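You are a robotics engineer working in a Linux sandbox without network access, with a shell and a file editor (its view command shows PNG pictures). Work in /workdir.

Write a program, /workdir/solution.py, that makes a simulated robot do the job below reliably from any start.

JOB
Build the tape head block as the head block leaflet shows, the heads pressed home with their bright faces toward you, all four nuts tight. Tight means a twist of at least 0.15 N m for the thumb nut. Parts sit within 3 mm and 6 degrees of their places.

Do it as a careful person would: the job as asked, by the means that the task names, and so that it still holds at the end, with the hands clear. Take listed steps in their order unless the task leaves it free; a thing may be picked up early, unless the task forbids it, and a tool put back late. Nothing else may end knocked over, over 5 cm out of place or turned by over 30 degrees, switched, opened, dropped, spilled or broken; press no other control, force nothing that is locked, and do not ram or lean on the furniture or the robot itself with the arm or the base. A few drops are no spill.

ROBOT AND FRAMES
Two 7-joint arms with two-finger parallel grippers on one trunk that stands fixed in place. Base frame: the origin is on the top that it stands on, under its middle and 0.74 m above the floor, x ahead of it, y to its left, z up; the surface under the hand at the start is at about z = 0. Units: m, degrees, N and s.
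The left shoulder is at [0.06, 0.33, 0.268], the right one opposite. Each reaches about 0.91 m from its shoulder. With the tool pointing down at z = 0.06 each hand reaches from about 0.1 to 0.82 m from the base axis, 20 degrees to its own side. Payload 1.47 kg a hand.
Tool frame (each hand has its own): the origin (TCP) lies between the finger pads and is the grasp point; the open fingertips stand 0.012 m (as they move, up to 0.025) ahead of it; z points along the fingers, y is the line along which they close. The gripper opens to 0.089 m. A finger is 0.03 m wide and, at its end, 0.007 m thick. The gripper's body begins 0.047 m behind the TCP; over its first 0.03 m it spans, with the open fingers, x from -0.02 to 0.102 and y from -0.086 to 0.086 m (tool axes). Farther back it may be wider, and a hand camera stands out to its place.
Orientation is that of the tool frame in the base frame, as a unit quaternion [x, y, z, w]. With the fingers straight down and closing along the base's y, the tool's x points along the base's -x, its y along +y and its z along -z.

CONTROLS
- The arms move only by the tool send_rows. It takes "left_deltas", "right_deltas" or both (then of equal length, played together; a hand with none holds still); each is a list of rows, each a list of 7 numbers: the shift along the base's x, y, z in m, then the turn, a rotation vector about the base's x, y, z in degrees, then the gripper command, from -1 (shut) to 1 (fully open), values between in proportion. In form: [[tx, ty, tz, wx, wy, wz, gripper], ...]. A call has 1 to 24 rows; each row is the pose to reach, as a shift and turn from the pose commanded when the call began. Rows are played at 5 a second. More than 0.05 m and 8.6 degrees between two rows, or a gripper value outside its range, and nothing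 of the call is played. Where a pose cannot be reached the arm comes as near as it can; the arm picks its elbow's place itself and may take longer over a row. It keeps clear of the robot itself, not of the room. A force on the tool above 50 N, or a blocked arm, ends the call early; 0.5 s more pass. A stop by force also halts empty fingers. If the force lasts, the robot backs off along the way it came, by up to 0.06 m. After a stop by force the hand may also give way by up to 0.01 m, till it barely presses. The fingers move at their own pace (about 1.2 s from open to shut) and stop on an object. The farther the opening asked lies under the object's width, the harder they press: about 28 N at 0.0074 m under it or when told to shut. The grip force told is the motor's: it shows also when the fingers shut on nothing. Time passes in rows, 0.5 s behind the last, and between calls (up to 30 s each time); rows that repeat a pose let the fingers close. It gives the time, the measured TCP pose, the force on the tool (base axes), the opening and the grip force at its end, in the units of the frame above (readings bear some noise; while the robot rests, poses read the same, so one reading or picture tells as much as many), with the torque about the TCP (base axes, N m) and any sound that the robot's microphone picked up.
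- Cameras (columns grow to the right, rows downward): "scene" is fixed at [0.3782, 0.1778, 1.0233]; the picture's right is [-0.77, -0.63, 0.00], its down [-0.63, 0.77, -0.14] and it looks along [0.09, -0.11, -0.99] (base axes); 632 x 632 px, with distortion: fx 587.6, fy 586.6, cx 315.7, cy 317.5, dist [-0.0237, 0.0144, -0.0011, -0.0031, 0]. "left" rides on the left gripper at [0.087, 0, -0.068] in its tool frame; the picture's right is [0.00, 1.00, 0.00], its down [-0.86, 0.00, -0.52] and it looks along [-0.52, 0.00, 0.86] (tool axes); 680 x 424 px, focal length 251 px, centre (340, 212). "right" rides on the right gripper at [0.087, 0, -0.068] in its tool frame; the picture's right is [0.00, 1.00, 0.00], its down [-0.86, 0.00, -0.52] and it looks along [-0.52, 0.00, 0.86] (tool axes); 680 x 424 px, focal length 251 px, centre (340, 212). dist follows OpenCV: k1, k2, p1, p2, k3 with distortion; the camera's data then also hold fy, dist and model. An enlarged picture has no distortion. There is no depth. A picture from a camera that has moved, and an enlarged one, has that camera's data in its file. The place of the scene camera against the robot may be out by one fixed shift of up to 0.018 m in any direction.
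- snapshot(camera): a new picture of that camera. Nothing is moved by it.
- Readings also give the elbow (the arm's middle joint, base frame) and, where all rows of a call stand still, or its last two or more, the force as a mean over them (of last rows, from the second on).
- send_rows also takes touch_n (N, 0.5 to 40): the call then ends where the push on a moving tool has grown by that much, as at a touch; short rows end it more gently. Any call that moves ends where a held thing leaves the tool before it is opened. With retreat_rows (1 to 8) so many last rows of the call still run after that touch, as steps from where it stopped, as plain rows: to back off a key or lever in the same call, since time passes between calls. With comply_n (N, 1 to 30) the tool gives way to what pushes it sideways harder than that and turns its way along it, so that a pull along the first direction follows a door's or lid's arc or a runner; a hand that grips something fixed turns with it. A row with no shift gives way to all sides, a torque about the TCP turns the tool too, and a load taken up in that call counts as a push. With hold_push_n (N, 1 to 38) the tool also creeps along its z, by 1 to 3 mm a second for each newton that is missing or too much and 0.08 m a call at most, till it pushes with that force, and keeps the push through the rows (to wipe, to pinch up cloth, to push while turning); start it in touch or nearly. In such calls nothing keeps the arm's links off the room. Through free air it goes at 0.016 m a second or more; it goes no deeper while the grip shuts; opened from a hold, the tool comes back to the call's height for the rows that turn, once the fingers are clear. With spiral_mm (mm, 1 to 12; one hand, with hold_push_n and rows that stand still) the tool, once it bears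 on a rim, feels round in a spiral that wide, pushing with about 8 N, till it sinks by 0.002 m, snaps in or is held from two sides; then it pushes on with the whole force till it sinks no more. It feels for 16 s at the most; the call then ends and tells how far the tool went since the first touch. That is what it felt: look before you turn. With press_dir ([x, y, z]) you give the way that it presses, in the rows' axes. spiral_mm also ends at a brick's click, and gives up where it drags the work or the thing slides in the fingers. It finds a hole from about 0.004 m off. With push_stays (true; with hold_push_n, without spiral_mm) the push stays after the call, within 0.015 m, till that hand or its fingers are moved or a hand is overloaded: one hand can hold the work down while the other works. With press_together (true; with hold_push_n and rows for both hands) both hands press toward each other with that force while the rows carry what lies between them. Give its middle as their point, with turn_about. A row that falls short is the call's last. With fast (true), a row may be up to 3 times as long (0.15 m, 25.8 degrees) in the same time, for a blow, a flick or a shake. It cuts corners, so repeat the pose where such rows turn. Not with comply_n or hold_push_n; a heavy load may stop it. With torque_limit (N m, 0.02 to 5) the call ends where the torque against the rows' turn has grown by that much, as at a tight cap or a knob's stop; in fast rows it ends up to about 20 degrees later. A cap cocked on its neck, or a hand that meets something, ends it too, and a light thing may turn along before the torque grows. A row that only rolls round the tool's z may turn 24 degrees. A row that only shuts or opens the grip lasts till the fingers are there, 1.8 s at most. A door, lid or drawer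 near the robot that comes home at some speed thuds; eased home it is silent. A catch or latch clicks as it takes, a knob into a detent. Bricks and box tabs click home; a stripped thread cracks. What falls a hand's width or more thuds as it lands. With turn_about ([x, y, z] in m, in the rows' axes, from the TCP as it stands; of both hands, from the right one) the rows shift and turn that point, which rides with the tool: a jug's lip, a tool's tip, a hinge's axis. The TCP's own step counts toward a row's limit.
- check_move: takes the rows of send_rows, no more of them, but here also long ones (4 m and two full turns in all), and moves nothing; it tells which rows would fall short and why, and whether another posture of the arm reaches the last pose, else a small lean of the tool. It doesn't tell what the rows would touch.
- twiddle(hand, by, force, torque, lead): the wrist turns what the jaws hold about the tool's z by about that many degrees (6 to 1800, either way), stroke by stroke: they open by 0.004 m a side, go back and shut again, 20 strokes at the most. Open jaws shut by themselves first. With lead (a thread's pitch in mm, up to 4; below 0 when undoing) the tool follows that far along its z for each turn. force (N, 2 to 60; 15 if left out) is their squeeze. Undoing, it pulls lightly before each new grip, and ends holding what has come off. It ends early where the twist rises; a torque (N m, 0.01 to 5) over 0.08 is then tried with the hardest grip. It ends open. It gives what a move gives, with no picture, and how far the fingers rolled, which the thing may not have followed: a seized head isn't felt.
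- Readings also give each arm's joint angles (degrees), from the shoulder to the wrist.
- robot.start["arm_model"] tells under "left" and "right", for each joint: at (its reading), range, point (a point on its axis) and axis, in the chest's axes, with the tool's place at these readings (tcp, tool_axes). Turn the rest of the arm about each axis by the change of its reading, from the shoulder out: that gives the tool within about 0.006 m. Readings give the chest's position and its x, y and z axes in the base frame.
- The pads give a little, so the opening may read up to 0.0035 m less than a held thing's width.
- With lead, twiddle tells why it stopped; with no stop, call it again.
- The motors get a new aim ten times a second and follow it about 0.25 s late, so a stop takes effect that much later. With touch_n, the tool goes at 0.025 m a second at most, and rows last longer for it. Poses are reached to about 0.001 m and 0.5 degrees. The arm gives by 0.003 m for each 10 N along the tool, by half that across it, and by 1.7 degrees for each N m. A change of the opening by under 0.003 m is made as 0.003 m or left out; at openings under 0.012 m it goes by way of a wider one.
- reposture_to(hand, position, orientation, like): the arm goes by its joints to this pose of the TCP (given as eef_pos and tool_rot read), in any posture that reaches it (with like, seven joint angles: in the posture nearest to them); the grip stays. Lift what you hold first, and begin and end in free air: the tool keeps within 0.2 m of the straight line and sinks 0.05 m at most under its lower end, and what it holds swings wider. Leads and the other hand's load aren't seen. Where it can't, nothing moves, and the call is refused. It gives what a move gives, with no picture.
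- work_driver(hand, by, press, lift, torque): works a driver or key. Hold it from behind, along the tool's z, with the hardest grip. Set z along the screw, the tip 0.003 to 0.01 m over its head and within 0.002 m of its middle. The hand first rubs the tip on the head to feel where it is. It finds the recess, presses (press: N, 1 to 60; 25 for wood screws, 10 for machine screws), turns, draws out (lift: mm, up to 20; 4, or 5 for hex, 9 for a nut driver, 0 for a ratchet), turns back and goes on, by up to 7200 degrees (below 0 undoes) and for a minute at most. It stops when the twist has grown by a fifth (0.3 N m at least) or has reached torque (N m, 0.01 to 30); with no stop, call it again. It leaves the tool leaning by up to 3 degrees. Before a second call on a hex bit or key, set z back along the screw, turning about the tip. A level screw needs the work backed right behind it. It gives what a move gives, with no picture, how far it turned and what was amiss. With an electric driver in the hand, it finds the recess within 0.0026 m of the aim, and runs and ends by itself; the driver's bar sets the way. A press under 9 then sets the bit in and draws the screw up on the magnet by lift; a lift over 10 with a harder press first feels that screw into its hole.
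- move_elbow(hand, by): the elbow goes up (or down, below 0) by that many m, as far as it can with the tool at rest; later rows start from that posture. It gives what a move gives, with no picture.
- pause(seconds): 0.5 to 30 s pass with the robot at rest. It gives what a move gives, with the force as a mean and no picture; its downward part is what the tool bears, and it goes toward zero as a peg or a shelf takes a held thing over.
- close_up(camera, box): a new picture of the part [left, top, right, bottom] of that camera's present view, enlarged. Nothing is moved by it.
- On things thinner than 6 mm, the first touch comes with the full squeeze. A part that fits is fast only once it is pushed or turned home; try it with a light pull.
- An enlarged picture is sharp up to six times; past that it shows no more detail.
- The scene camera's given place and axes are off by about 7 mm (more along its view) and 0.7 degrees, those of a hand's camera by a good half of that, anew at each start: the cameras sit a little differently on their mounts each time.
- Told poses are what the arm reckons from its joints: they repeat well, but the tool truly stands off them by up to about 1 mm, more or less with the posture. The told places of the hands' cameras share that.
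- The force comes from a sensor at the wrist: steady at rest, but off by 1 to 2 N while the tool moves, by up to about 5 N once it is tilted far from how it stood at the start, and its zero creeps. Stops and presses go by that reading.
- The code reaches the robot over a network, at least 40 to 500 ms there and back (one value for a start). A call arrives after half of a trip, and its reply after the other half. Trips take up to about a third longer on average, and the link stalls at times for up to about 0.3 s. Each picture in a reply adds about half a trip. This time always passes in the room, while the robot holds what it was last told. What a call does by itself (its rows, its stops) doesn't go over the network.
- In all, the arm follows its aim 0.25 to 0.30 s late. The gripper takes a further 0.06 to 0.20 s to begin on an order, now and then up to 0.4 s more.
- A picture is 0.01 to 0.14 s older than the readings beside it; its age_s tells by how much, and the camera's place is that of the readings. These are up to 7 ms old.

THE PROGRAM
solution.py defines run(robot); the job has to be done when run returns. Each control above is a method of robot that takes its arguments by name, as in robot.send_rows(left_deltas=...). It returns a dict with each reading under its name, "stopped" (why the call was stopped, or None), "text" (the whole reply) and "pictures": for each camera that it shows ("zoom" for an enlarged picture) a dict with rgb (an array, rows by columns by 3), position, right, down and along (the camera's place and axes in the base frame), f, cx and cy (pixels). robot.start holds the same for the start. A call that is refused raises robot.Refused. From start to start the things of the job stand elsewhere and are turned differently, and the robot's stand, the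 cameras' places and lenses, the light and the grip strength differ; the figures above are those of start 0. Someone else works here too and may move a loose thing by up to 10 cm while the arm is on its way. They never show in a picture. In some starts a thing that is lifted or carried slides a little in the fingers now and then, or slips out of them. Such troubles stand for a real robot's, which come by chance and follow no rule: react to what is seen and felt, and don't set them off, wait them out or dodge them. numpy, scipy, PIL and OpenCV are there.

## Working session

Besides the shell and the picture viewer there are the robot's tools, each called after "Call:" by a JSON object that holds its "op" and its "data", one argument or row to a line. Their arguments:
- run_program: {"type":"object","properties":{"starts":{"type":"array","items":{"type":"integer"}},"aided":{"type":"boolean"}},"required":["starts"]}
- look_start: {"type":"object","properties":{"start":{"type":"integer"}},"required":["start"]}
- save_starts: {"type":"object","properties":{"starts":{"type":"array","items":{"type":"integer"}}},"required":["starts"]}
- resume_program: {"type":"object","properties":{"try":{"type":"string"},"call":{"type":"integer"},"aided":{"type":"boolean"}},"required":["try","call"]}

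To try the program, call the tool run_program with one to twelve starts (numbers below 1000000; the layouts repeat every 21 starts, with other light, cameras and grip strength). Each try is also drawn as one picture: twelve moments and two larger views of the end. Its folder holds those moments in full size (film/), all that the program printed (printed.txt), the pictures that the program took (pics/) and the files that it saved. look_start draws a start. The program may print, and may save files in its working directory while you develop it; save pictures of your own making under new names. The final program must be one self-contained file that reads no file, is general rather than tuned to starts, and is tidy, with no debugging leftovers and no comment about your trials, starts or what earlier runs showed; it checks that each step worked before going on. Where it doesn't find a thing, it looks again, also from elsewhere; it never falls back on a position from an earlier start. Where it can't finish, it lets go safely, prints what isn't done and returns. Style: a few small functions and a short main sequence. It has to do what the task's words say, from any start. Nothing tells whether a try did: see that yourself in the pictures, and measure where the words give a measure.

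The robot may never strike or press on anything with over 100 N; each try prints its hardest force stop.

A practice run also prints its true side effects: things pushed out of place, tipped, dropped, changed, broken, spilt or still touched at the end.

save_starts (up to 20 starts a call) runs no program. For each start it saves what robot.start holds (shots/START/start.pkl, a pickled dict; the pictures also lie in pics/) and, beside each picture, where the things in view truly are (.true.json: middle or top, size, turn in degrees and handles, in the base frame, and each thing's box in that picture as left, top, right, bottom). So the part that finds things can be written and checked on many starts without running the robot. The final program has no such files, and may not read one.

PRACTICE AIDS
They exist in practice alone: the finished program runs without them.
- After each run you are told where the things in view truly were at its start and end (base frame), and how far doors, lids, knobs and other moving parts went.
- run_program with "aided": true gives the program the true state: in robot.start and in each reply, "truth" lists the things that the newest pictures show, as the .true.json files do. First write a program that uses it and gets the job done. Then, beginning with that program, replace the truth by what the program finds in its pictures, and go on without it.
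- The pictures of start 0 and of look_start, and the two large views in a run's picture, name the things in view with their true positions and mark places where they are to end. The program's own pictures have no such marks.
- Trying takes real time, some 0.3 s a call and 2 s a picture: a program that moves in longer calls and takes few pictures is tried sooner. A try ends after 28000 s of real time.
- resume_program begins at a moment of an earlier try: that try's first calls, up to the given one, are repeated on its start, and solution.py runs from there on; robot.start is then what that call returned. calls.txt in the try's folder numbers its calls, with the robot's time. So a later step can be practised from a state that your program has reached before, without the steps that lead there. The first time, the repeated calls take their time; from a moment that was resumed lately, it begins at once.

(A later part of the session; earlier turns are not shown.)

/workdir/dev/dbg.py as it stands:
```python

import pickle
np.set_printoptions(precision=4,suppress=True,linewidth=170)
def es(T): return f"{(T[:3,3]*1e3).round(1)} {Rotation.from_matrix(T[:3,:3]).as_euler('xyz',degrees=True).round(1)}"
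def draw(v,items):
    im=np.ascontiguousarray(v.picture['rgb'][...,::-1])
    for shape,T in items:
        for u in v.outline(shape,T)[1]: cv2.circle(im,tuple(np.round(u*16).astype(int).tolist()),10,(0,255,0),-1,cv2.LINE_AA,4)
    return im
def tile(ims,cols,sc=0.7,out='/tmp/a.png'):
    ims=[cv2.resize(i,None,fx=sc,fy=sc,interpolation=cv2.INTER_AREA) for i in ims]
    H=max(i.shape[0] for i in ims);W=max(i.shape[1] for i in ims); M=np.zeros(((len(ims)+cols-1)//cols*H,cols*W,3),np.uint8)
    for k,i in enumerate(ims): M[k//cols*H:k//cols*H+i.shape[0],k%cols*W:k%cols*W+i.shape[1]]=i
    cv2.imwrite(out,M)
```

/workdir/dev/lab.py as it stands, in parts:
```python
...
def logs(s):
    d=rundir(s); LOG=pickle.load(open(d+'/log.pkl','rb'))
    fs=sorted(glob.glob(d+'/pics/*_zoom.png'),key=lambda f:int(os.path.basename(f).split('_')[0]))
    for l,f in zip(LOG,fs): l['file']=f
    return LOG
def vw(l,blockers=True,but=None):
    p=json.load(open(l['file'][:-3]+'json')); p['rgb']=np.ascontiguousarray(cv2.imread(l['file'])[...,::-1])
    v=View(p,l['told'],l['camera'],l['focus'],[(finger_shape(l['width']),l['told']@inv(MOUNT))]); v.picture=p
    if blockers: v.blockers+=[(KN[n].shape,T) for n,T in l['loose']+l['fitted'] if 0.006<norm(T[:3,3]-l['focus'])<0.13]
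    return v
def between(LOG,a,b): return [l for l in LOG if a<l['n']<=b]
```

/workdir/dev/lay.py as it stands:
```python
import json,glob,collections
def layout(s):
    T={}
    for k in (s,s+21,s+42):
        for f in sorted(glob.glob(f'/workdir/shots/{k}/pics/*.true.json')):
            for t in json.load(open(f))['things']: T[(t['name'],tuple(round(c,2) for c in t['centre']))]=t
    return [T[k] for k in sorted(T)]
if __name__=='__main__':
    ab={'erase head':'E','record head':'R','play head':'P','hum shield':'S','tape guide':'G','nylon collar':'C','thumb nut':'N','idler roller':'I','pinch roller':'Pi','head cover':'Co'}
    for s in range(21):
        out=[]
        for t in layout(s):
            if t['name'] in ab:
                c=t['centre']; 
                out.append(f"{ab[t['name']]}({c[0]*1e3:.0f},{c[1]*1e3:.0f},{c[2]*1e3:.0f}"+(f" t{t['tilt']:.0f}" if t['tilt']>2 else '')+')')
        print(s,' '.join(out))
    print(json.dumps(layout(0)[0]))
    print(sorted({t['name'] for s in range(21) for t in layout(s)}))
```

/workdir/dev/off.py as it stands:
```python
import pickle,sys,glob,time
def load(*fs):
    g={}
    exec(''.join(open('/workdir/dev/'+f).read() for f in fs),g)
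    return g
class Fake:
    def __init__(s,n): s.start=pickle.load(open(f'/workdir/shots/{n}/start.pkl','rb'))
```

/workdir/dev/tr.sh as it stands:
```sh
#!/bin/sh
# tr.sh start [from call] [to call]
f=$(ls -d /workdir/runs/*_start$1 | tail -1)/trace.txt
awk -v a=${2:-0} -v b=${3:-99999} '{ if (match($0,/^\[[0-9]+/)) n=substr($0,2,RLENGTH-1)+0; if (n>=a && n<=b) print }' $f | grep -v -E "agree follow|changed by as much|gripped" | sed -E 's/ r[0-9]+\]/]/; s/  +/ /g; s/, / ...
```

Call:
{"op": "run_program", "data": {
  "starts": [210,211,212,219,222,223,224,225,226,228],
  "aided": true
}}

```text
start 210: the program ran to its end; ended at 2117 s after 851 calls; force stops 0; side effects: heads idler is still touched; picture: runs/021_start210/film.png
truly, at the start (base frame, m): hum shield middle [0.188, -0.063, 0.024], turned 155.0 degrees; tape guide middle [0.594, -0.171, 0.026], turned 30.0 degrees; nylon collar middle [0.676, 0.017, 0.016], turned 9.0 degrees; tape guide middle [0.275, -0.063, 0.026], turned -1.0 degrees; nylon collar middle [0.263, 0.003, 0.016], turned -165.0 degrees; idler roller middle [0.687, -0.048, 0.018], turned -119.0 degrees; pinch roller middle [0.205, 0.045, 0.018], turned 180.0 degrees; head cover middle [0.465, -0.125, 0.027], turned 180.0 degrees; erase head middle [0.729, -0.144, 0.021], turned 81.0 degrees; record head middle [0.739, 0.007, 0.021], turned 24.0 degrees; play head middle [0.828, -0.02, 0.021], turned 78.0 degrees; thumb nut middle [0.792, -0.13, 0.017], turned 172.0 degrees; thumb nut middle [0.164, -0.13, 0.017], turned 85.0 degrees; thumb nut middle [0.618, -0.096, 0.017], turned 129.0 degrees; thumb nut middle [0.46, -0.197, 0.017], turned -76.0 degrees; head block leaflet middle [0.465, -0.332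, 0.133], turned 180.0 degrees
truly, at the end (base frame, m): hum shield middle [0.188, -0.063, 0.024], turned 155.0 degrees; tape guide middle [0.381, -0.032, 0.046], turned 97.0 degrees; nylon collar middle [0.57, 0.026, 0.036], turned 145.0 degrees; tape guide middle [0.549, -0.032, 0.046], turned 15.0 degrees; nylon collar middle [0.36, 0.025, 0.036], turned -133.0 degrees; idler roller middle [0.646, -0.013, 0.081], turned -52.0 degrees; pinch roller middle [0.205, 0.045, 0.018], turned 180.0 degrees; head cover middle [0.464, -0.033, 0.066], turned 180.0 degrees; erase head middle [0.729, -0.145, 0.02], turned 81.0 degrees; record head middle [0.738, 0.006, 0.02], turned 24.0 degrees; play head middle [0.828, -0.021, 0.02], turned 78.0 degrees; thumb nut middle [0.164, -0.13, 0.017], turned 85.0 degrees; thumb nut middle [0.618, -0.096, 0.017], turned 129.0 degrees; thumb nut middle [0.46, -0.197, 0.017], turned -76.0 degrees; head block plate middle [0.465, -0.005, 0.045], turned 180.0 degrees; head block tray middle [0.465, -0.06, 0.011], turned 180.0 degrees
5 done; 2 retries; cut off 4204

start 211: the program ran to its end; ended at 1659 s after 534 calls; force stops 0; side effects: none; picture: runs/021_start211/film.png
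truly, at the start (base frame, m): hum shield middle [0.103, 0.01, 0.024], turned 62.0 degrees; tape guide middle [0.538, -0.221, 0.009], turned 0.0 degrees; nylon collar middle [0.534, 0.089, 0.01], turned -170.0 degrees; tape guide middle [0.276, -0.107, 0.026], turned -88.0 degrees; nylon collar middle [0.247, -0.042, 0.016], turned -130.0 degrees; idler roller middle [0.761, -0.148, 0.018], turned 151.0 degrees; pinch roller middle [0.205, 0.045, 0.018], turned 180.0 degrees; head cover middle [0.465, -0.125, 0.027], turned 180.0 degrees; erase head middle [0.696, 0.028, 0.023], turned 0.0 degrees; record head middle [0.799, 0.072, 0.021], turned -96.0 degrees; play head middle [0.796, 0.013, 0.021], turned -74.0 degrees; thumb nut middle [0.687, -0.124, 0.017], turned -160.0 degrees; thumb nut middle [0.203, -0.13, 0.017], turned 16.0 degrees; thumb nut middle [0.636, -0.125, 0.017], turned -156.0 degrees; thumb nut middle [0.317, -0.129, 0.017], turned -133.0 degrees; head block leaflet middle [0.53, -0.338, 0.133], turned -180.0 degrees
truly, at the end (base frame, m): hum shield middle [0.103, 0.01, 0.024], turned 62.0 degrees; tape guide middle [0.381, -0.032, 0.046], turned -92.0 degrees; nylon collar middle [0.36, 0.026, 0.036], turned -151.0 degrees; tape guide middle [0.549, -0.033, 0.045], turned -80.0 degrees; idler roller middle [0.57, 0.025, 0.05], turned 38.0 degrees; pinch roller middle [0.36, 0.026, 0.05], turned 0.0 degrees; head cover middle [0.466, -0.033, 0.065], turned 180.0 degrees; erase head middle [0.696, 0.027, 0.023], turned 0.0 degrees; record head middle [0.799, 0.071, 0.02], turned -96.0 degrees; play head middle [0.796, 0.012, 0.02], turned -74.0 degrees; thumb nut middle [0.687, -0.124, 0.017], turned -160.0 degrees; thumb nut middle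 [0.57, 0.026, 0.065], turned -164.0 degrees; thumb nut middle [0.636, -0.125, 0.017], turned -156.0 degrees; thumb nut middle [0.549, -0.032, 0.077], turned -94.0 degrees; head block plate middle [0.465, -0.005, 0.045], turned 180.0 degrees; head block tray middle [0.465, -0.06, 0.011], turned 180.0 degrees
8 done; 1 retries; cut off 4219

start 212: the program ran to its end; ended at 1747 s after 537 calls; force stops 0; side effects: none; picture: runs/021_start212/film.png
truly, at the start (base frame, m): hum shield middle [0.152, -0.01, 0.024], turned 4.0 degrees; tape guide middle [0.619, -0.17, 0.026], turned -133.0 degrees; nylon collar middle [0.791, -0.127, 0.016], turned -38.0 degrees; tape guide middle [0.335, -0.102, 0.026], turned 53.0 degrees; nylon collar middle [0.234, -0.042, 0.016], turned -38.0 degrees; idler roller middle [0.735, -0.116, 0.018], turned -162.0 degrees; pinch roller middle [0.205, 0.045, 0.018], turned 180.0 degrees; head cover middle [0.465, -0.125, 0.027], turned 180.0 degrees; erase head middle [0.807, 0.091, 0.013], turned -2.0 degrees; record head middle [0.655, 0.003, 0.02], turned -166.0 degrees; play head middle [0.822, -0.024, 0.02], turned 154.0 degrees; thumb nut middle [0.736, -0.168, 0.017], turned -169.0 degrees; thumb nut middle [0.119, 0.089, 0.011], turned -165.0 degrees; thumb nut middle [0.522, -0.185, 0.017], turned 21.0 degrees; thumb nut middle [0.294, -0.02, 0.017], turned -93.0 degrees; head block leaflet middle [0.457, -0.33, 0.133], turned -178.0 degrees
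truly, at the end (base frame, m): hum shield middle [0.152, -0.01, 0.024], turned 4.0 degrees; tape guide middle [0.381, -0.032, 0.046], turned -29.0 degrees; tape guide middle [0.549, -0.032, 0.045], turned -75.0 degrees; nylon collar middle [0.57, 0.025, 0.036], turned -103.0 degrees; idler roller middle [0.57, 0.026, 0.05], turned -17.0 degrees; pinch roller middle [0.361, 0.026, 0.05], turned 91.0 degrees; head cover middle [0.466, -0.033, 0.065], turned 180.0 degrees; erase head middle [0.807, 0.092, 0.012], turned -2.0 degrees; record head middle [0.656, 0.003, 0.02], turned -166.0 degrees; play head middle [0.822, -0.024, 0.02], turned 154.0 degrees; thumb nut middle [0.736, -0.168, 0.017], turned -169.0 degrees; thumb nut middle [0.119, 0.089, 0.01], turned -164.0 degrees; thumb nut middle [0.57, 0.025, 0.065], turned 110.0 degrees; thumb nut middle [0.549, -0.032, 0.077], turned 103.0 degrees; head block plate middle [0.465, -0.005, 0.045], turned 180.0 degrees; head block tray middle [0.465, -0.06, 0.011], turned 180.0 degrees
8 done; 0 retries; cut off 4251

start 219: the program ran to its end; ended at 2009 s after 741 calls; force stops 0; side effects: none; picture: runs/021_start219/film.png
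truly, at the start (base frame, m): hum shield middle [0.316, 0.111, 0.014], turned -22.0 degrees; tape guide middle [0.667, -0.163, 0.026], turned 42.0 degrees; nylon collar middle [0.546, 0.095, 0.009], turned 176.0 degrees; tape guide middle [0.428, -0.171, 0.026], turned -19.0 degrees; nylon collar middle [0.209, -0.009, 0.016], turned 164.0 degrees; idler roller middle [0.743, -0.11, 0.018], turned 159.0 degrees; pinch roller middle [0.252, 0.047, 0.018], turned 82.0 degrees; head cover middle [0.465, -0.125, 0.027], turned 180.0 degrees; erase head middle [0.793, -0.094, 0.021], turned 151.0 degrees; record head middle [0.831, -0.023, 0.022], turned -66.0 degrees; play head middle [0.82, 0.053, 0.021], turned 178.0 degrees; thumb nut middle [0.704, -0.038, 0.017], turned -120.0 degrees; thumb nut middle [0.11, -0.057, 0.017], turned 107.0 degrees; thumb nut middle [0.562, -0.197, 0.017], turned -34.0 degrees; thumb nut middle [0.312, -0.101, 0.017], turned 119.0 degrees; head block leaflet middle [0.466, -0.33, 0.133], turned -179.0 degrees
truly, at the end (base frame, m): hum shield middle [0.316, 0.111, 0.014], turned -22.0 degrees; tape guide middle [0.381, -0.032, 0.046], turned -31.0 degrees; nylon collar middle [0.36, 0.025, 0.036], turned -122.0 degrees; tape guide middle [0.549, -0.032, 0.046], turned 109.0 degrees; nylon collar middle [0.57, 0.025, 0.036], turned 69.0 degrees; idler roller middle [0.743, -0.11, 0.018], turned 159.0 degrees; pinch roller middle [0.252, 0.047, 0.018], turned 82.0 degrees; head cover middle [0.484, -0.032, 0.077], turned 179.0 degrees; erase head middle [0.792, -0.093, 0.02], turned 151.0 degrees; record head middle [0.83, -0.023, 0.021], turned -67.0 degrees; play head middle [0.819, 0.053, 0.02], turned 178.0 degrees; thumb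 nut middle [0.704, -0.038, 0.017], turned -120.0 degrees; thumb nut middle [0.11, -0.057, 0.017], turned 107.0 degrees; thumb nut middle [0.562, -0.197, 0.017], turned -34.0 degrees; thumb nut middle [0.312, -0.101, 0.017], turned 119.0 degrees; head block plate middle [0.465, -0.005, 0.045], turned 180.0 degrees
truly, parts that move: reel deck zero button slides from 0 (shut) to 2 (open) mm: -0 at the start, -0 to -0 on the way, -0 at the end
4 done; 2 retries; cut off 4203

start 222: the program ran to its end; ended at 1725 s after 579 calls; force stops 0; side effects: none; picture: runs/021_start222/film.png
truly, at the start (base frame, m): hum shield middle [0.189, 0.043, 0.024], turned 121.0 degrees; tape guide middle [0.496, -0.167, 0.026], turned 169.0 degrees; nylon collar middle [0.744, -0.178, 0.016], turned -174.0 degrees; tape guide middle [0.382, -0.196, 0.026], turned 174.0 degrees; nylon collar middle [0.308, -0.031, 0.016], turned -107.0 degrees; idler roller middle [0.861, -0.101, 0.018], turned -120.0 degrees; pinch roller middle [0.284, 0.049, 0.018], turned 42.0 degrees; head cover middle [0.515, -0.125, 0.027], turned 180.0 degrees; erase head middle [0.806, 0.017, 0.021], turned 37.0 degrees; record head middle [0.79, -0.148, 0.021], turned 168.0 degrees; play head middle [0.713, 0.019, 0.021], turned -125.0 degrees; thumb nut middle [0.74, -0.121, 0.017], turned 12.0 degrees; thumb nut middle [0.192, -0.066, 0.017], turned 22.0 degrees; thumb nut middle [0.695, -0.075, 0.017], turned 180.0 degrees; thumb nut middle [0.619, -0.185, 0.017], turned 42.0 degrees; head block plate middle [0.515, -0.005, 0.045], turned 180.0 degrees
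truly, at the end (base frame, m): hum shield middle [0.189, 0.043, 0.024], turned 121.0 degrees; tape guide middle [0.431, -0.032, 0.046], turned 64.0 degrees; nylon collar middle [0.41, 0.026, 0.036], turned 132.0 degrees; tape guide middle [0.598, -0.032, 0.045], turned -100.0 degrees; idler roller middle [0.62, 0.026, 0.05], turned 51.0 degrees; pinch roller middle [0.409, 0.025, 0.05], turned 36.0 degrees; head cover middle [0.514, -0.032, 0.065], turned -180.0 degrees; erase head middle [0.805, 0.017, 0.02], turned 37.0 degrees; record head middle [0.789, -0.148, 0.02], turned 168.0 degrees; play head middle [0.712, 0.018, 0.02], turned -125.0 degrees; thumb nut middle [0.74, -0.121, 0.017], turned 12.0 degrees; thumb nut middle [0.599, -0.032, 0.077], turned -130.0 degrees; thumb nut middle [0.682, -0.146, 0.017], turned 159.0 degrees; thumb nut middle [0.62, 0.026, 0.066], turned -67.0 degrees; head block plate middle [0.515, -0.005, 0.045], turned -180.0 degrees; head block tray middle [0.515, -0.06, 0.011], turned 180.0 degrees
8 done; 0 retries; cut off 4291

start 223: the program ran to its end; ended at 1632 s after 508 calls; force stops 0; side effects: none; picture: runs/021_start223/film.png
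truly, at the start (base frame, m): hum shield middle [0.156, 0.044, 0.024], turned 94.0 degrees; tape guide middle [0.591, -0.105, 0.026], turned 178.0 degrees; nylon collar middle [0.641, 0.02, 0.016], turned -126.0 degrees; tape guide middle [0.485, -0.219, 0.009], turned -179.0 degrees; nylon collar middle [0.218, -0.056, 0.016], turned 76.0 degrees; idler roller middle [0.805, -0.017, 0.018], turned 46.0 degrees; pinch roller middle [0.205, 0.045, 0.018], turned 180.0 degrees; head cover middle [0.465, -0.125, 0.027], turned 180.0 degrees; erase head middle [0.686, -0.058, 0.021], turned -144.0 degrees; record head middle [0.83, 0.052, 0.021], turned -38.0 degrees; play head middle [0.61, 0.099, 0.015], turned 150.0 degrees; thumb nut middle [0.778, -0.113, 0.017], turned 118.0 degrees; thumb nut middle [0.137, -0.08, 0.017], turned -157.0 degrees; thumb nut middle [0.635, -0.153, 0.017], turned 64.0 degrees; thumb nut middle [0.384, -0.174, 0.017], turned 33.0 degrees; head block leaflet middle [0.453, -0.333, 0.133], turned -179.0 degrees
truly, at the end (base frame, m): hum shield middle [0.156, 0.044, 0.024], turned 94.0 degrees; tape guide middle [0.549, -0.032, 0.045], turned -111.0 degrees; nylon collar middle [0.36, 0.026, 0.036], turned 158.0 degrees; tape guide middle [0.381, -0.032, 0.046], turned 86.0 degrees; nylon collar middle [0.57, 0.025, 0.036], turned 100.0 degrees; idler roller middle [0.57, 0.025, 0.05], turned 18.0 degrees; pinch roller middle [0.36, 0.026, 0.05], turned 113.0 degrees; head cover middle [0.466, -0.032, 0.065], turned 179.0 degrees; record head middle [0.831, 0.052, 0.02], turned -38.0 degrees; play head middle [0.61, 0.099, 0.015], turned 150.0 degrees; thumb nut middle [0.778, -0.113, 0.017], turned 118.0 degrees; thumb nut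 middle [0.137, -0.08, 0.017], turned -157.0 degrees; thumb nut middle [0.635, -0.153, 0.017], turned 64.0 degrees; thumb nut middle [0.549, -0.033, 0.077], turned 37.0 degrees; head block plate middle [0.465, -0.005, 0.045], turned 180.0 degrees; head block tray middle [0.465, -0.06, 0.011], turned 180.0 degrees
7 done; 1 retries; cut off 4263

start 224: the program ran to its end; ended at 2098 s after 768 calls; force stops 0; side effects: none; picture: runs/021_start224/film.png
truly, at the start (base frame, m): hum shield middle [0.11, 0.029, 0.024], turned -103.0 degrees; tape guide middle [0.678, -0.119, 0.026], turned -128.0 degrees; nylon collar middle [0.717, -0.137, 0.016], turned 164.0 degrees; tape guide middle [0.5, -0.216, 0.009], turned 180.0 degrees; nylon collar middle [0.23, -0.01, 0.016], turned 180.0 degrees; idler roller middle [0.646, 0.007, 0.018], turned 133.0 degrees; pinch roller middle [0.205, 0.045, 0.018], turned 180.0 degrees; head cover middle [0.465, -0.125, 0.027], turned 180.0 degrees; erase head middle [0.809, -0.01, 0.021], turned 38.0 degrees; record head middle [0.442, 0.111, 0.011], turned 80.0 degrees; play head middle [0.828, 0.041, 0.021], turned -94.0 degrees; thumb nut middle [0.787, -0.136, 0.017], turned -24.0 degrees; thumb nut middle [0.185, -0.099, 0.017], turned -138.0 degrees; thumb nut middle [0.595, -0.118, 0.017], turned 115.0 degrees; thumb nut middle [0.452, -0.21, 0.011], turned -100.0 degrees; head block leaflet middle [0.465, -0.332, 0.133], turned 180.0 degrees
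truly, at the end (base frame, m): hum shield middle [0.11, 0.029, 0.024], turned -103.0 degrees; nylon collar middle [0.36, 0.026, 0.036], turned -172.0 degrees; tape guide middle [0.381, -0.033, 0.046], turned 39.0 degrees; nylon collar middle [0.57, 0.025, 0.036], turned 123.0 degrees; idler roller middle [0.646, 0.007, 0.018], turned 133.0 degrees; pinch roller middle [0.205, 0.045, 0.018], turned 180.0 degrees; head cover middle [0.466, -0.033, 0.07], turned -180.0 degrees; erase head middle [0.808, -0.01, 0.02], turned 38.0 degrees; record head middle [0.442, 0.111, 0.011], turned 80.0 degrees; play head middle [0.827, 0.04, 0.02], turned -94.0 degrees; thumb nut middle [0.787, -0.136, 0.017], turned -24.0 degrees; thumb nut middle [0.185, -0.099, 0.017], turned -138.0 degrees; thumb nut middle [0.595, -0.118, 0.017], turned 115.0 degrees; thumb nut middle [0.452, -0.21, 0.011], turned -101.0 degrees; head block plate middle [0.465, -0.005, 0.045], turned 180.0 degrees; head block tray middle [0.465, -0.06, 0.011], turned 180.0 degrees
4 done; 2 retries; cut off 4209

start 225: the program ran to its end; ended at 1550 s after 466 calls; force stops 0; side effects: none; picture: runs/021_start225/film.png
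truly, at the start (base frame, m): hum shield middle [0.118, 0.06, 0.024], turned 150.0 degrees; tape guide middle [0.332, -0.146, 0.026], turned -64.0 degrees; nylon collar middle [0.737, -0.087, 0.016], turned -114.0 degrees; tape guide middle [0.285, -0.01, 0.026], turned 180.0 degrees; nylon collar middle [0.22, -0.019, 0.016], turned 162.0 degrees; idler roller middle [0.809, -0.046, 0.018], turned -22.0 degrees; pinch roller middle [0.234, 0.05, 0.018], turned -55.0 degrees; head cover middle [0.465, -0.125, 0.027], turned 180.0 degrees; erase head middle [0.83, 0.099, 0.015], turned 179.0 degrees; record head middle [0.53, 0.091, 0.011], turned 91.0 degrees; play head middle [0.805, 0.011, 0.021], turned -36.0 degrees; thumb nut middle [0.692, -0.162, 0.017], turned -142.0 degrees; thumb nut middle [0.231, -0.15, 0.017], turned 79.0 degrees; thumb nut middle [0.394, -0.21, 0.011], turned -130.0 degrees; thumb nut middle [0.287, -0.16, 0.017], turned -160.0 degrees; head block leaflet middle [0.478, -0.335, 0.133], turned 180.0 degrees
truly, at the end (base frame, m): hum shield middle [0.118, 0.06, 0.024], turned 150.0 degrees; tape guide middle [0.549, -0.033, 0.045], turned -153.0 degrees; tape guide middle [0.381, -0.032, 0.046], turned 169.0 degrees; nylon collar middle [0.571, 0.025, 0.036], turned -2.0 degrees; idler roller middle [0.57, 0.025, 0.05], turned -2.0 degrees; pinch roller middle [0.36, 0.026, 0.05], turned -119.0 degrees; head cover middle [0.465, -0.033, 0.065], turned 180.0 degrees; erase head middle [0.83, 0.099, 0.015], turned 179.0 degrees; record head middle [0.53, 0.091, 0.01], turned 90.0 degrees; play head middle [0.806, 0.011, 0.02], turned -36.0 degrees; thumb nut middle [0.782, -0.133, 0.017], turned -164.0 degrees; thumb nut middle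 [0.57, 0.026, 0.065], turned 101.0 degrees; thumb nut middle [0.394, -0.21, 0.01], turned -125.0 degrees; thumb nut middle [0.549, -0.032, 0.077], turned -71.0 degrees; head block leaflet middle [0.478, -0.335, 0.133], turned 180.0 degrees
9 done; 0 retries; The head block is built. 3734

start 226: the program ran to its end; ended at 1790 s after 545 calls; force stops 0; side effects: none; picture: runs/021_start226/film.png
truly, at the start (base frame, m): hum shield middle [0.28, 0.051, 0.024], turned 180.0 degrees; tape guide middle [0.474, -0.19, 0.026], turned 5.0 degrees; nylon collar middle [0.68, 0.008, 0.016], turned 72.0 degrees; tape guide middle [0.349, -0.187, 0.026], turned -171.0 degrees; nylon collar middle [0.24, -0.053, 0.016], turned -41.0 degrees; idler roller middle [0.694, -0.11, 0.018], turned 31.0 degrees; pinch roller middle [0.205, 0.045, 0.018], turned 180.0 degrees; head cover middle [0.465, -0.125, 0.027], turned 180.0 degrees; erase head middle [0.752, -0.159, 0.021], turned 115.0 degrees; record head middle [0.814, -0.064, 0.021], turned -6.0 degrees; play head middle [0.768, -0.115, 0.021], turned -122.0 degrees; thumb nut middle [0.773, 0.024, 0.017], turned -54.0 degrees; thumb nut middle [0.363, 0.088, 0.011], turned 111.0 degrees; thumb nut middle [0.6, -0.118, 0.017], turned 46.0 degrees; thumb nut middle [0.299, -0.089, 0.017], turned 167.0 degrees; head block leaflet middle [0.416, -0.329, 0.133], turned -178.0 degrees
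truly, at the end (base frame, m): hum shield middle [0.28, 0.051, 0.024], turned 180.0 degrees; tape guide middle [0.38, -0.032, 0.046], turned -95.0 degrees; nylon collar middle [0.36, 0.026, 0.036], turned -163.0 degrees; tape guide middle [0.549, -0.033, 0.045], turned -156.0 degrees; nylon collar middle [0.57, 0.025, 0.036], turned -168.0 degrees; idler roller middle [0.57, 0.026, 0.05], turned -94.0 degrees; pinch roller middle [0.36, 0.026, 0.05], turned 79.0 degrees; head cover middle [0.466, -0.032, 0.065], turned 180.0 degrees; erase head middle [0.751, -0.158, 0.02], turned 115.0 degrees; record head middle [0.813, -0.064, 0.02], turned -6.0 degrees; thumb nut middle [0.773, 0.024, 0.017], turned -54.0 degrees; thumb nut middle [0.363, 0.088, 0.011], turned 112.0 degrees; thumb nut middle [0.57, 0.025, 0.066], turned -2.0 degrees; thumb nut middle [0.549, -0.033, 0.077], turned 46.0 degrees; head block plate middle [0.465, -0.005, 0.045], turned 180.0 degrees; head block tray middle [0.465, -0.06, 0.011], turned 180.0 degrees
8 done; 2 retries; cut off 4382

start 228: the program ran to its end; ended at 1670 s after 555 calls; force stops 0; side effects: none; picture: runs/021_start228/film.png
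truly, at the start (base frame, m): hum shield middle [0.11, -0.031, 0.024], turned 179.0 degrees; tape guide middle [0.609, -0.094, 0.026], turned -77.0 degrees; nylon collar middle [0.613, 0.089, 0.01], turned 15.0 degrees; tape guide middle [0.311, -0.164, 0.026], turned -32.0 degrees; nylon collar middle [0.242, 0.012, 0.016], turned -93.0 degrees; idler roller middle [0.807, 0.059, 0.018], turned 48.0 degrees; pinch roller middle [0.256, -0.06, 0.018], turned 15.0 degrees; head cover middle [0.465, -0.125, 0.027], turned 180.0 degrees; erase head middle [0.794, -0.038, 0.021], turned -72.0 degrees; record head middle [0.636, 0.018, 0.021], turned 69.0 degrees; play head middle [0.759, -0.132, 0.021], turned -109.0 degrees; thumb nut middle [0.72, -0.067, 0.017], turned 22.0 degrees; thumb nut middle [0.256, 0.061, 0.017], turned -157.0 degrees; thumb nut middle [0.582, -0.181, 0.017], turned -127.0 degrees; thumb nut middle [0.532, -0.208, 0.012], turned -31.0 degrees; head block leaflet middle [0.476, -0.339, 0.133], turned 180.0 degrees
truly, at the end (base frame, m): hum shield middle [0.11, -0.031, 0.024], turned 179.0 degrees; tape guide middle [0.381, -0.033, 0.046], turned -31.0 degrees; nylon collar middle [0.36, 0.026, 0.036], turned -80.0 degrees; tape guide middle [0.549, -0.034, 0.045], turned 45.0 degrees; nylon collar middle [0.57, 0.025, 0.036], turned 55.0 degrees; idler roller middle [0.57, 0.024, 0.05], turned -129.0 degrees; pinch roller middle [0.36, 0.026, 0.05], turned -23.0 degrees; head cover middle [0.465, -0.033, 0.065], turned 180.0 degrees; erase head middle [0.794, -0.037, 0.02], turned -72.0 degrees; record head middle [0.636, 0.017, 0.02], turned 69.0 degrees; play head middle [0.759, -0.133, 0.02], turned -109.0 degrees; thumb nut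 middle [0.72, -0.067, 0.017], turned 22.0 degrees; thumb nut middle [0.549, -0.033, 0.077], turned -37.0 degrees; thumb nut middle [0.57, 0.024, 0.065], turned 110.0 degrees; thumb nut middle [0.532, -0.208, 0.011], turned -32.0 degrees; head block leaflet middle [0.476, -0.339, 0.133], turned 180.0 degrees
9 done; 3 retries; The head block is built. 4076
```

```bash
cd /workdir; for s in 210 211 212 219 222 223 224 225 226 228; do echo "== $s $(dev/tr.sh $s | grep -E 'stock missing' | head -1)"; dev/tr.sh $s 0 9999 140 | grep -B2 -E "Trying|Stopped|Could not|Error" | grep -v "^--"; done
```

```text
== 210 [435 1094s] stock missing ['head cover'] 14
[493 1233s] follow tape guide [275.9,-64.5,24.9] t0 y111 err [0.9,-1.5,-1.1] true t0 y-1.0
[498 1244s] > {}  the held thing left the tool F [-0.0,-0.0,-0.0]
Trying again:  the held thing left the tool; the commanded pose is now the measured one.
[715 1842s] follow tape guide [519.5,-44.3,44.9] t0 y153 err [0.5,-1.3,-1.1] true t0 y73.0
[721 1853s] > {}  the held thing left the tool F [-0.0,-1.0,-1.0]
Trying again:  the held thing left the tool; the commanded pose is now the measured one.
== 211 [228 630s] stock missing [] 15
[473 1175s] follow thumb nut [315.6,-129.6,16.6] t0 y49 err [-1.4,-0.6,-0.4] true t0 y-133.0
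[478 1186s] > {}  the held thing left the tool F [-1.0,-0.0,-0.0]
Trying again:  the held thing left the tool; the commanded pose is now the measured one.
== 212 [262 747s] stock missing [] 15
== 219 [250 660s] stock missing [] 15
[409 994s] seat head cover [461.8,-33.4,75.1] t0 y-90 err [-22.2,0.6,-1.9] true t7 y-180.0 -117 0.25
[409 994s] see head cover [476.2,-28.8,67.2] t0 y94 err [-7.8,5.2,-9.8] true t7 y-180.0 -5 0.39
Trying again: the head cover is not home.
[604 1584s] see nylon collar [766.1,42.9,18.9] t90 y-0 err [196.1,17.9,-17.1] true t0 y69.0 -3 0.36
[604 1584s] stock missing ['head cover'] 10
Trying again: no head cover can be found.
== 222 [287 782s] stock missing [] 15
== 223 [283 739s] stock missing [] 15
[486 1504s] pushed [-0.2,-0.4,3.3]
[498 1534s] seat thumb nut [549.2,-33.2,76.6] t0 y-177 err [0.2,-0.2,-0.4] true t0 y39.0 55 0.86
Trying again: the thumb nut is not home.
== 224 [310 854s] stock missing ['thumb nut'] 14
[483 1202s] seat head cover [469.2,-32.4,69.8] t0 y-90 err [3.2,0.6,-0.2] true t3 y-180.0 126 0.58
[483 1202s] see head cover [460.7,-33.3,69.4] t0 y93 err [-5.3,-0.3,-0.6] true t3 y-180.0 78 0.51
Trying again: the head cover is not home.
[708 1892s] see nylon collar [513.6,-100.6,8.2] t90 y1 err [-56.4,-125.6,-27.8] true t0 y123.0 -4 0.35
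[708 1892s] stock missing ['head cover'] 10
Trying again: no head cover can be found.
== 225 [220 633s] stock missing [] 15
== 226 [276 816s] stock missing [] 15
[322 942s] follow tape guide [349.8,-187.3,25.0] t0 y131 err [0.8,-0.3,-1.0] true t0 y-171.0
[326 951s] > {}  the held thing left the tool F [0.0,1.0,-0.0]
Trying again: the tape guide did not come up.
[347 1019s] follow tape guide [349.8,-188.1,25.2] t0 y70 err [0.8,0.9,-0.8] true t0 y177.0
[352 1030s] > {}  the held thing left the tool F [1.0,0.0,0.0]
Trying again:  the held thing left the tool; the commanded pose is now the measured one.
== 228 [242 615s] stock missing [] 15
[268 680s] follow nylon collar [612.8,87.7,10.7] t41 y177 err [-0.2,-1.3,0.7] true t41 y15.0
[273 691s] > {}  the held thing left the tool F [-0.0,0.0,-0.0]
Trying again:  the held thing left the tool; the commanded pose is now the measured one.
[440 1075s] follow thumb nut [255.0,59.6,17.2] t0 y37 err [-1.0,-1.4,0.2] true t0 y-157.0
[444 1083s] > {}  the held thing left the tool F [-0.0,1.0,-0.0]
Trying again: the thumb nut did not come up.
[461 1130s] follow thumb nut [259.0,58.4,17.0] t0 y120 err [-1.0,-1.6,0.0] true t0 y-158.0
[466 1138s] > {}  the held thing left the tool F [-0.0,0.0,-1.0]
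Trying again:  the held thing left the tool; the commanded pose is now the measured one.
```

```bash
cd /workdir; cat /tmp/ev0.txt /tmp/ev1.txt > /tmp/ev.txt; wc -l /tmp/ev.txt; echo TRUE-lowest; awk '$4<6' /tmp/ev.txt | sort -k7 -n | head -12; echo FALSE-highest; awk '$4>=6' /tmp/ev.txt | sort -k11 -n -r | head -14
```

```text
289 /tmp/ev.txt
TRUE-lowest
203 442 tape_guide 0.9 1 7.26 0.47 8.55 0.48 8.13 0.48
201 270 thumb_nut 0.5 1 15.49 0.53 48.95 0.81 49.32 0.81
201 287 thumb_nut 0.6 1 15.45 0.53 48.48 0.8 49.82 0.81
201 155 thumb_nut 0.8 1 17.73 0.55 47.96 0.8 49.0 0.81
201 138 erase_head 1.9 1 28.36 0.56 33.17 0.59 35.61 0.6
201 356 erase_head 5.1 1 26.94 0.56 32.71 0.59 36.45 0.61
201 412 thumb_nut 0.8 1 19.9 0.56 48.75 0.81 49.6 0.81
193 264 erase_head 2.1 0 29.99 0.58 33.82 0.6 43.35 0.66
200 136 play_head 1.2 0 29.49 0.58 36.26 0.63 42.91 0.67
201 386 pinch_roller 0.6 1 46.77 0.58 58.02 0.63 74.76 0.69
200 176 erase_head 1.5 0 32.88 0.59 45.02 0.66 52.13 0.7
200 226 record_head 1.3 0 33.91 0.59 49.31 0.68 56.15 0.72
FALSE-highest
193 136 erase_head 6.4 1 27.41 0.56 35.0 0.61 35.91 0.61
203 185 nylon_collar 234.9 1 6.28 0.54 6.62 0.54 10.67 0.6
202 316 record_head 8.9 0 28.25 0.55 31.29 0.57 33.97 0.59
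203 271 nylon_collar 278.6 1 11.97 0.54 11.79 0.54 11.88 0.54
220 196 thumb_nut 70.9 1 14.59 0.54 14.09 0.53 13.95 0.53
203 217 nylon_collar 67.9 1 9.7 0.52 10.16 0.53 10.46 0.53
203 449 thumb_nut 57.8 1 12.18 0.51 12.27 0.51 12.53 0.52
201 316 thumb_nut 144.2 1 10.64 0.5 10.46 0.5 12.54 0.52
190 203 thumb_nut 140.3 1 7.83 0.47 9.97 0.49 12.75 0.52
204 237 nylon_collar 125.6 1 8.35 0.5 8.31 0.5 8.55 0.51
203 465 erase_head 132.2 1 13.54 0.48 18.21 0.51 18.41 0.51
193 215 nylon_collar 308.0 1 9.16 0.51 9.09 0.51 9.2 0.51
203 516 thumb_nut 57.5 1 10.68 0.5 10.64 0.5 10.87 0.5
203 304 nylon_collar 111.9 1 6.4 0.48 6.92 0.49 7.74 0.5
```

```bash
cd /workdir; for s in 210 211 212 219 222 223 224 225 226 228; do echo "== $s"; dev/tr.sh $s 0 9999 150 | awk '/PICK head cover/{p=1} p{print} /DONE head cover|Trying/{if(p)exit}' | grep -v -E "PICK|DONE" | sed -E 's/^\[[0-9]+ [0-9]+s\] //; s/head cover //; s/\{.hold_push_n.: 10,.spiral_mm.: /sp/' | tr '\n' ';'; echo; done; grep -h "PICK head cover" runs/021*/trace.txt | cut -d] -f2 | sort | uniq -c
```

```text
== 210
follow [465.9,-126.1,26.5] t0 y90 err [0.9,-1.1,-0.5] true t0 y180.0;lined [-0.2,-0.1] slide 4.0 true ([-1.4,-1.3,-0.6],0);short 20.4;entered [0.9,-0.6,-2.7];pushed [0.9,-0.6,-2.7];seat [464.5,-33.6,65.2] t0 y-90 err [0.5,-0.6,-0.8] true t0 y180.0 379 0.87;
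== 211
follow [463.1,-125.4,25.9] t0 y90 err [-1.9,-0.4,-1.1] true t0 y180.0;lined [0.3,0.3] slide 0.0 true ([1.4,-0.2,-0.5],0);short 23.8;entered [0.5,-0.4,0.7];pushed [0.5,-0.4,0.7];seat [464.5,-33.7,65.5] t0 y-90 err [-1.5,-0.7,-0.5] true t0 y-180.0 382 0.93;
== 212
follow [464.7,-123.7,26.3] t0 y90 err [-0.3,1.3,-0.7] true t0 y180.0;lined [0.2,-0.3] slide 3.0 true ([0.3,1.4,0.3],0);short 15.9;short 12.6;entered [0.4,0.1,5.5];pushed [0.4,0.1,5.5];seat [466.2,-30.7,65.2] t0 y-90 err [0.2,1.3,-0.8] true t0 y180.0 381 0.88;
== 219
follow [449.5,-124.7,26.1] t0 y90 err [-15.5,0.3,-0.9] true t0 y180.0;lined [-0.4,0.0] slide 0.0 true ([14.9,0.0,-0.7],0);short 20.2;> sp3} went: [0.0007,-0.0015,-0.0096] |  sank;entered [1.6,-2.1,10.4];pushed [1.6,-2.1,10.4];seat [461.8,-33.4,75.1] t0 y-90 err [-22.2,0.6,-1.9] true t7 y-180.0 -117 0.25;see [476.2,-28.8,67.2] t0 y94 err [-7.8,5.2,-9.8] true t7 y-180.0 -5 0.39;Trying again: the is not home.;
== 222
follow [515.6,-126.6,26.3] t0 y90 err [0.6,-1.6,-0.7] true t0 y180.0;lined [-0.0,0.7] slide 0.0 true ([0.1,-1.2,-0.9],0);short 1.5;short 22.9;entered [-0.5,0.1,1.1];pushed [-0.5,0.1,1.1];seat [513.7,-32.8,65.3] t0 y-90 err [-0.3,-0.8,-0.7] true t0 y-180.0 363 0.86;
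== 223
follow [464.6,-125.9,26.6] t0 y90 err [-0.4,-0.9,-0.4] true t0 y180.0;lined [-0.5,0.4] slide 0.0 true ([-0.3,-1.3,0.3],0);short 0.7;short 23.0;entered [0.4,0.1,0.4];pushed [0.4,0.1,0.4];seat [466.0,-33.1,65.6] t0 y-91 err [0.0,-0.1,-0.4] true t0 y180.0 445 0.95;
== 224
follow [465.4,-124.6,26.2] t0 y90 err [0.4,0.4,-0.8] true t0 y180.0;lined [0.0,0.3] slide 0.0 true ([-0.6,0.5,-0.4],0);short 9.4;short 19.0;entered [0.5,-0.6,5.4];pushed [0.5,-0.6,5.4];seat [469.2,-32.4,69.8] t0 y-90 err [3.2,0.6,-0.2] true t3 y-180.0 126 0.58;see [460.7,-33.3,69.4] t0 y93 err [-5.3,-0.3,-0.6] true t3 y-180.0 78 0.51;Trying again: the is not home.;
== 225
follow [464.3,-124.6,26.9] t0 y90 err [-0.7,0.4,-0.1] true t0 y180.0;lined [0.0,-0.2] slide 5.0 true ([1.0,1.5,0.5],0);short 19.4;entered [0.6,0.1,-3.6];pushed [0.6,0.1,-3.6];seat [464.3,-32.0,66.0] t0 y-90 err [-0.7,1.0,0.0] true t0 y180.0 365 0.86;
== 226
follow [465.8,-125.3,26.3] t0 y90 err [0.8,-0.3,-0.7] true t0 y180.0;lined [0.9,0.4] slide 10.0 true ([-0.6,0.1,-0.8],0);short 21.2;entered [0.5,-0.2,-1.8];pushed [0.5,-0.2,-1.8];seat [467.3,-32.0,64.9] t0 y-90 err [1.3,-0.0,-1.1] true t0 y180.0 371 0.86;
== 228
follow [464.2,-126.4,26.9] t0 y90 err [-0.8,-1.4,-0.1] true t0 y180.0;lined [-0.3,-0.0] slide 8.0 true ([0.4,-1.6,0.7],0);short 16.5;entered [1.0,-0.9,-6.5];pushed [1.0,-0.9,-6.5];seat [464.5,-34.2,65.8] t0 y-90 err [-0.5,-1.2,-0.2] true t0 y-180.0 338 0.83;
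      1  PICK head cover left cost -3.4 w38/38 tilt 0 camz 0.00 s -0 d 2.0 put None
      3  PICK head cover left cost -3.7 w38/38 tilt 0 camz -0.00 s -0 d 2.0 put None
      5  PICK head cover left cost -3.7 w38/38 tilt 0 camz 0.00 s -0 d 2.0 put None
      1  PICK head cover left cost -3.8 w38/38 tilt 0 camz -0.00 s -0 d 2.0 put None
```

```bash
cd /workdir; dev/tr.sh 223 470 510 260; dev/tr.sh 210 0 440 130 | grep -E "cover|stock"; dev/tr.sh 224 0 320 130 | grep -E "thumb|stock"
```

```text
[471 1163s] follow thumb nut [384.3,-174.0,16.6] t0 y132 err [0.3,-0.0,-0.4] true t0 y33.0
[478 1174s] lined [0.5,0.3] slide 0.0 true ([-0.2,0.5,-0.5],0)
[480 1177s] short 7.3
[481 1178s] short 14.2
[481 1178s] entered [0.0,-0.4,6.5]
[482 1242s] > twiddle {'by': 1080,'force': 15,'torque': 0.3,'lead': 1.0} fingers rolled: 1030.0 | strokes: 7 F [0.0,0.0,0.0]
[483 1303s] > twiddle {'by': 1080,'force': 15,'torque': 0.3,'lead': 1.0} fingers rolled: 900.0 | strokes: 6 F [0.0,1.0,0.0]
[484 1368s] > twiddle {'by': 1080,'force': 15,'torque': 0.3,'lead': 1.0} fingers rolled: 720.0 | strokes: 7 F [0.0,1.0,0.0]
[485 1444s] > twiddle {'by': 1080,'force': 15,'torque': 0.3,'lead': 1.0} fingers rolled: 608.0 | strokes: 8 F [0.0,0.0,0.0]
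[486 1504s] > twiddle {'by': 1080,'force': 15,'torque': 0.3,'lead': 1.0} fingers rolled: 651.0 | strokes: 7 F [0.0,1.0,0.0]
[486 1504s] pushed [-0.2,-0.4,3.3]
[498 1534s] seat thumb nut [549.2,-33.2,76.6] t0 y-177 err [0.2,-0.2,-0.4] true t0 y39.0 55 0.86
Trying again: the thumb nut is not home.
[500 1537s] stock missing [] 8
[500 1537s] PICK thumb nut left cost -3.5 w24/24 tilt 0 camz -0.00 s -0 d -1.0 put None
[503 1554s] follow thumb nut [548.6,-33.0,76.6] t0 y-177 err [-0.4,0.0,-0.4] true t0 y39.0
[507 1562s] short 15.3
[508 1632s] > twiddle {'by': 1080,'force': 15,'torque': 0.3,'lead': 1.0} fingers rolled: 824.0 | strokes: 7 F [0.0,0.0,0.0]
cut off
[80 152s] see head cover [468.7,-129.3,20.5] t0 y91 err [3.7,-4.3,-6.5] true t0 y180.0 13 0.42
[105 258s] see head cover [468.7,-129.5,20.9] t0 y91 err [3.7,-4.5,-6.1] true t0 y180.0 -80 0.30
[341 842s] see head cover [469.6,-126.1,21.2] t0 y90 err [4.6,-1.1,-5.8] true t0 y180.0 26 0.44
[372 935s] see head cover [463.6,-99.0,16.7] t0 y91 err [-1.4,26.0,-10.3] true t0 y180.0 -106 0.27
[435 1094s] stock missing ['head cover'] 14
[171 440s] see thumb nut [787.6,-135.7,16.2] t0 y108 err [0.6,0.3,-0.8] true t0 y-24.0 47 0.78
[180 472s] see thumb nut [185.5,-98.3,16.6] t0 y117 err [0.5,0.7,-0.4] true t0 y-138.0 50 0.82
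[189 501s] see thumb nut [595.3,-117.6,16.5] t0 y108 err [0.3,0.4,-0.5] true t0 y115.0 58 0.88
[285 791s] see thumb nut [765.2,-187.0,11.9] t90 y-1 err [-21.8,-51.0,-5.1] true t0 y-24.0 5 0.44
[293 815s] see thumb nut [688.6,46.7,31.6] t90 y2 err [93.6,164.7,14.6] true t0 y115.0 -5 0.35
[310 854s] stock missing ['thumb nut'] 14
```

```bash
cd /workdir/dev; cat > /tmp/t1.py <<'E'
from lab import *
ims=[]
for s,n in ((224,483),(219,409),(210,80),(219,85)):
    LOG=logs(s)
    L=[l for l in between(LOG,n-30,n) if l['by']=='inspect'][-3:] if n>85 else [l for l in LOG if l['by']=='inspect'][:3]
    ims+=[draw(vw(l),[]) for l in L]; print([l['n'] for l in L])
tile(ims,3,0.66)
E
./py /tmp/t1.py; cd ..; for s in 211 212 222 225 226 228; do dev/tr.sh $s 0 9999 250 | grep twiddle | sed -E 's/.*\} //; s/fingers rolled: //; s/strokes: //; s/F \[.*//' | tr '\n' ';'; echo; done
```

```text
[476, 480, 483]
[402, 406, 409]
[73, 77, 80]
[70, 74, 78]
1080.0 | 7 ;1010.0 | 7 ;135.0 | 4 | stopped: the twist at the wrist rose to the torque asked for ;980.0 | 6 ;900.0 | 6 ;352.0 | 5 | stopped: the twist at the wrist rose to the torque asked for ;
980.0 | 6 ;900.0 | 6 ;423.0 | 5 | stopped: the twist at the wrist rose to the torque asked for ;1050.0 | 7 ;900.0 | 6 ;439.0 | 8 | stopped: the twist at the wrist rose to the torque asked for ;
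960.0 | 6 ;900.0 | 6 ;389.0 | 6 | stopped: the twist at the wrist rose to the torque asked for ;1080.0 | 7 ;1010.0 | 7 ;
1080.0 | 7 ;950.0 | 6 ;140.0 | 3 | stopped: the twist at the wrist rose to the torque asked for ;1080.0 | 7 ;980.0 | 6 ;108.0 | 3 | stopped: the twist at the wrist rose to the torque asked for ;
980.0 | 6 ;900.0 | 6 ;308.0 | 4 | stopped: the twist at the wrist rose to the torque asked for ;1070.0 | 7 ;900.0 | 6 ;
980.0 | 6 ;900.0 | 6 ;330.0 | 5 | stopped: the twist at the wrist rose to the torque asked for ;970.0 | 6 ;900.0 | 6 ;329.0 | 5 | stopped: the twist at the wrist rose to the torque asked for ;
```

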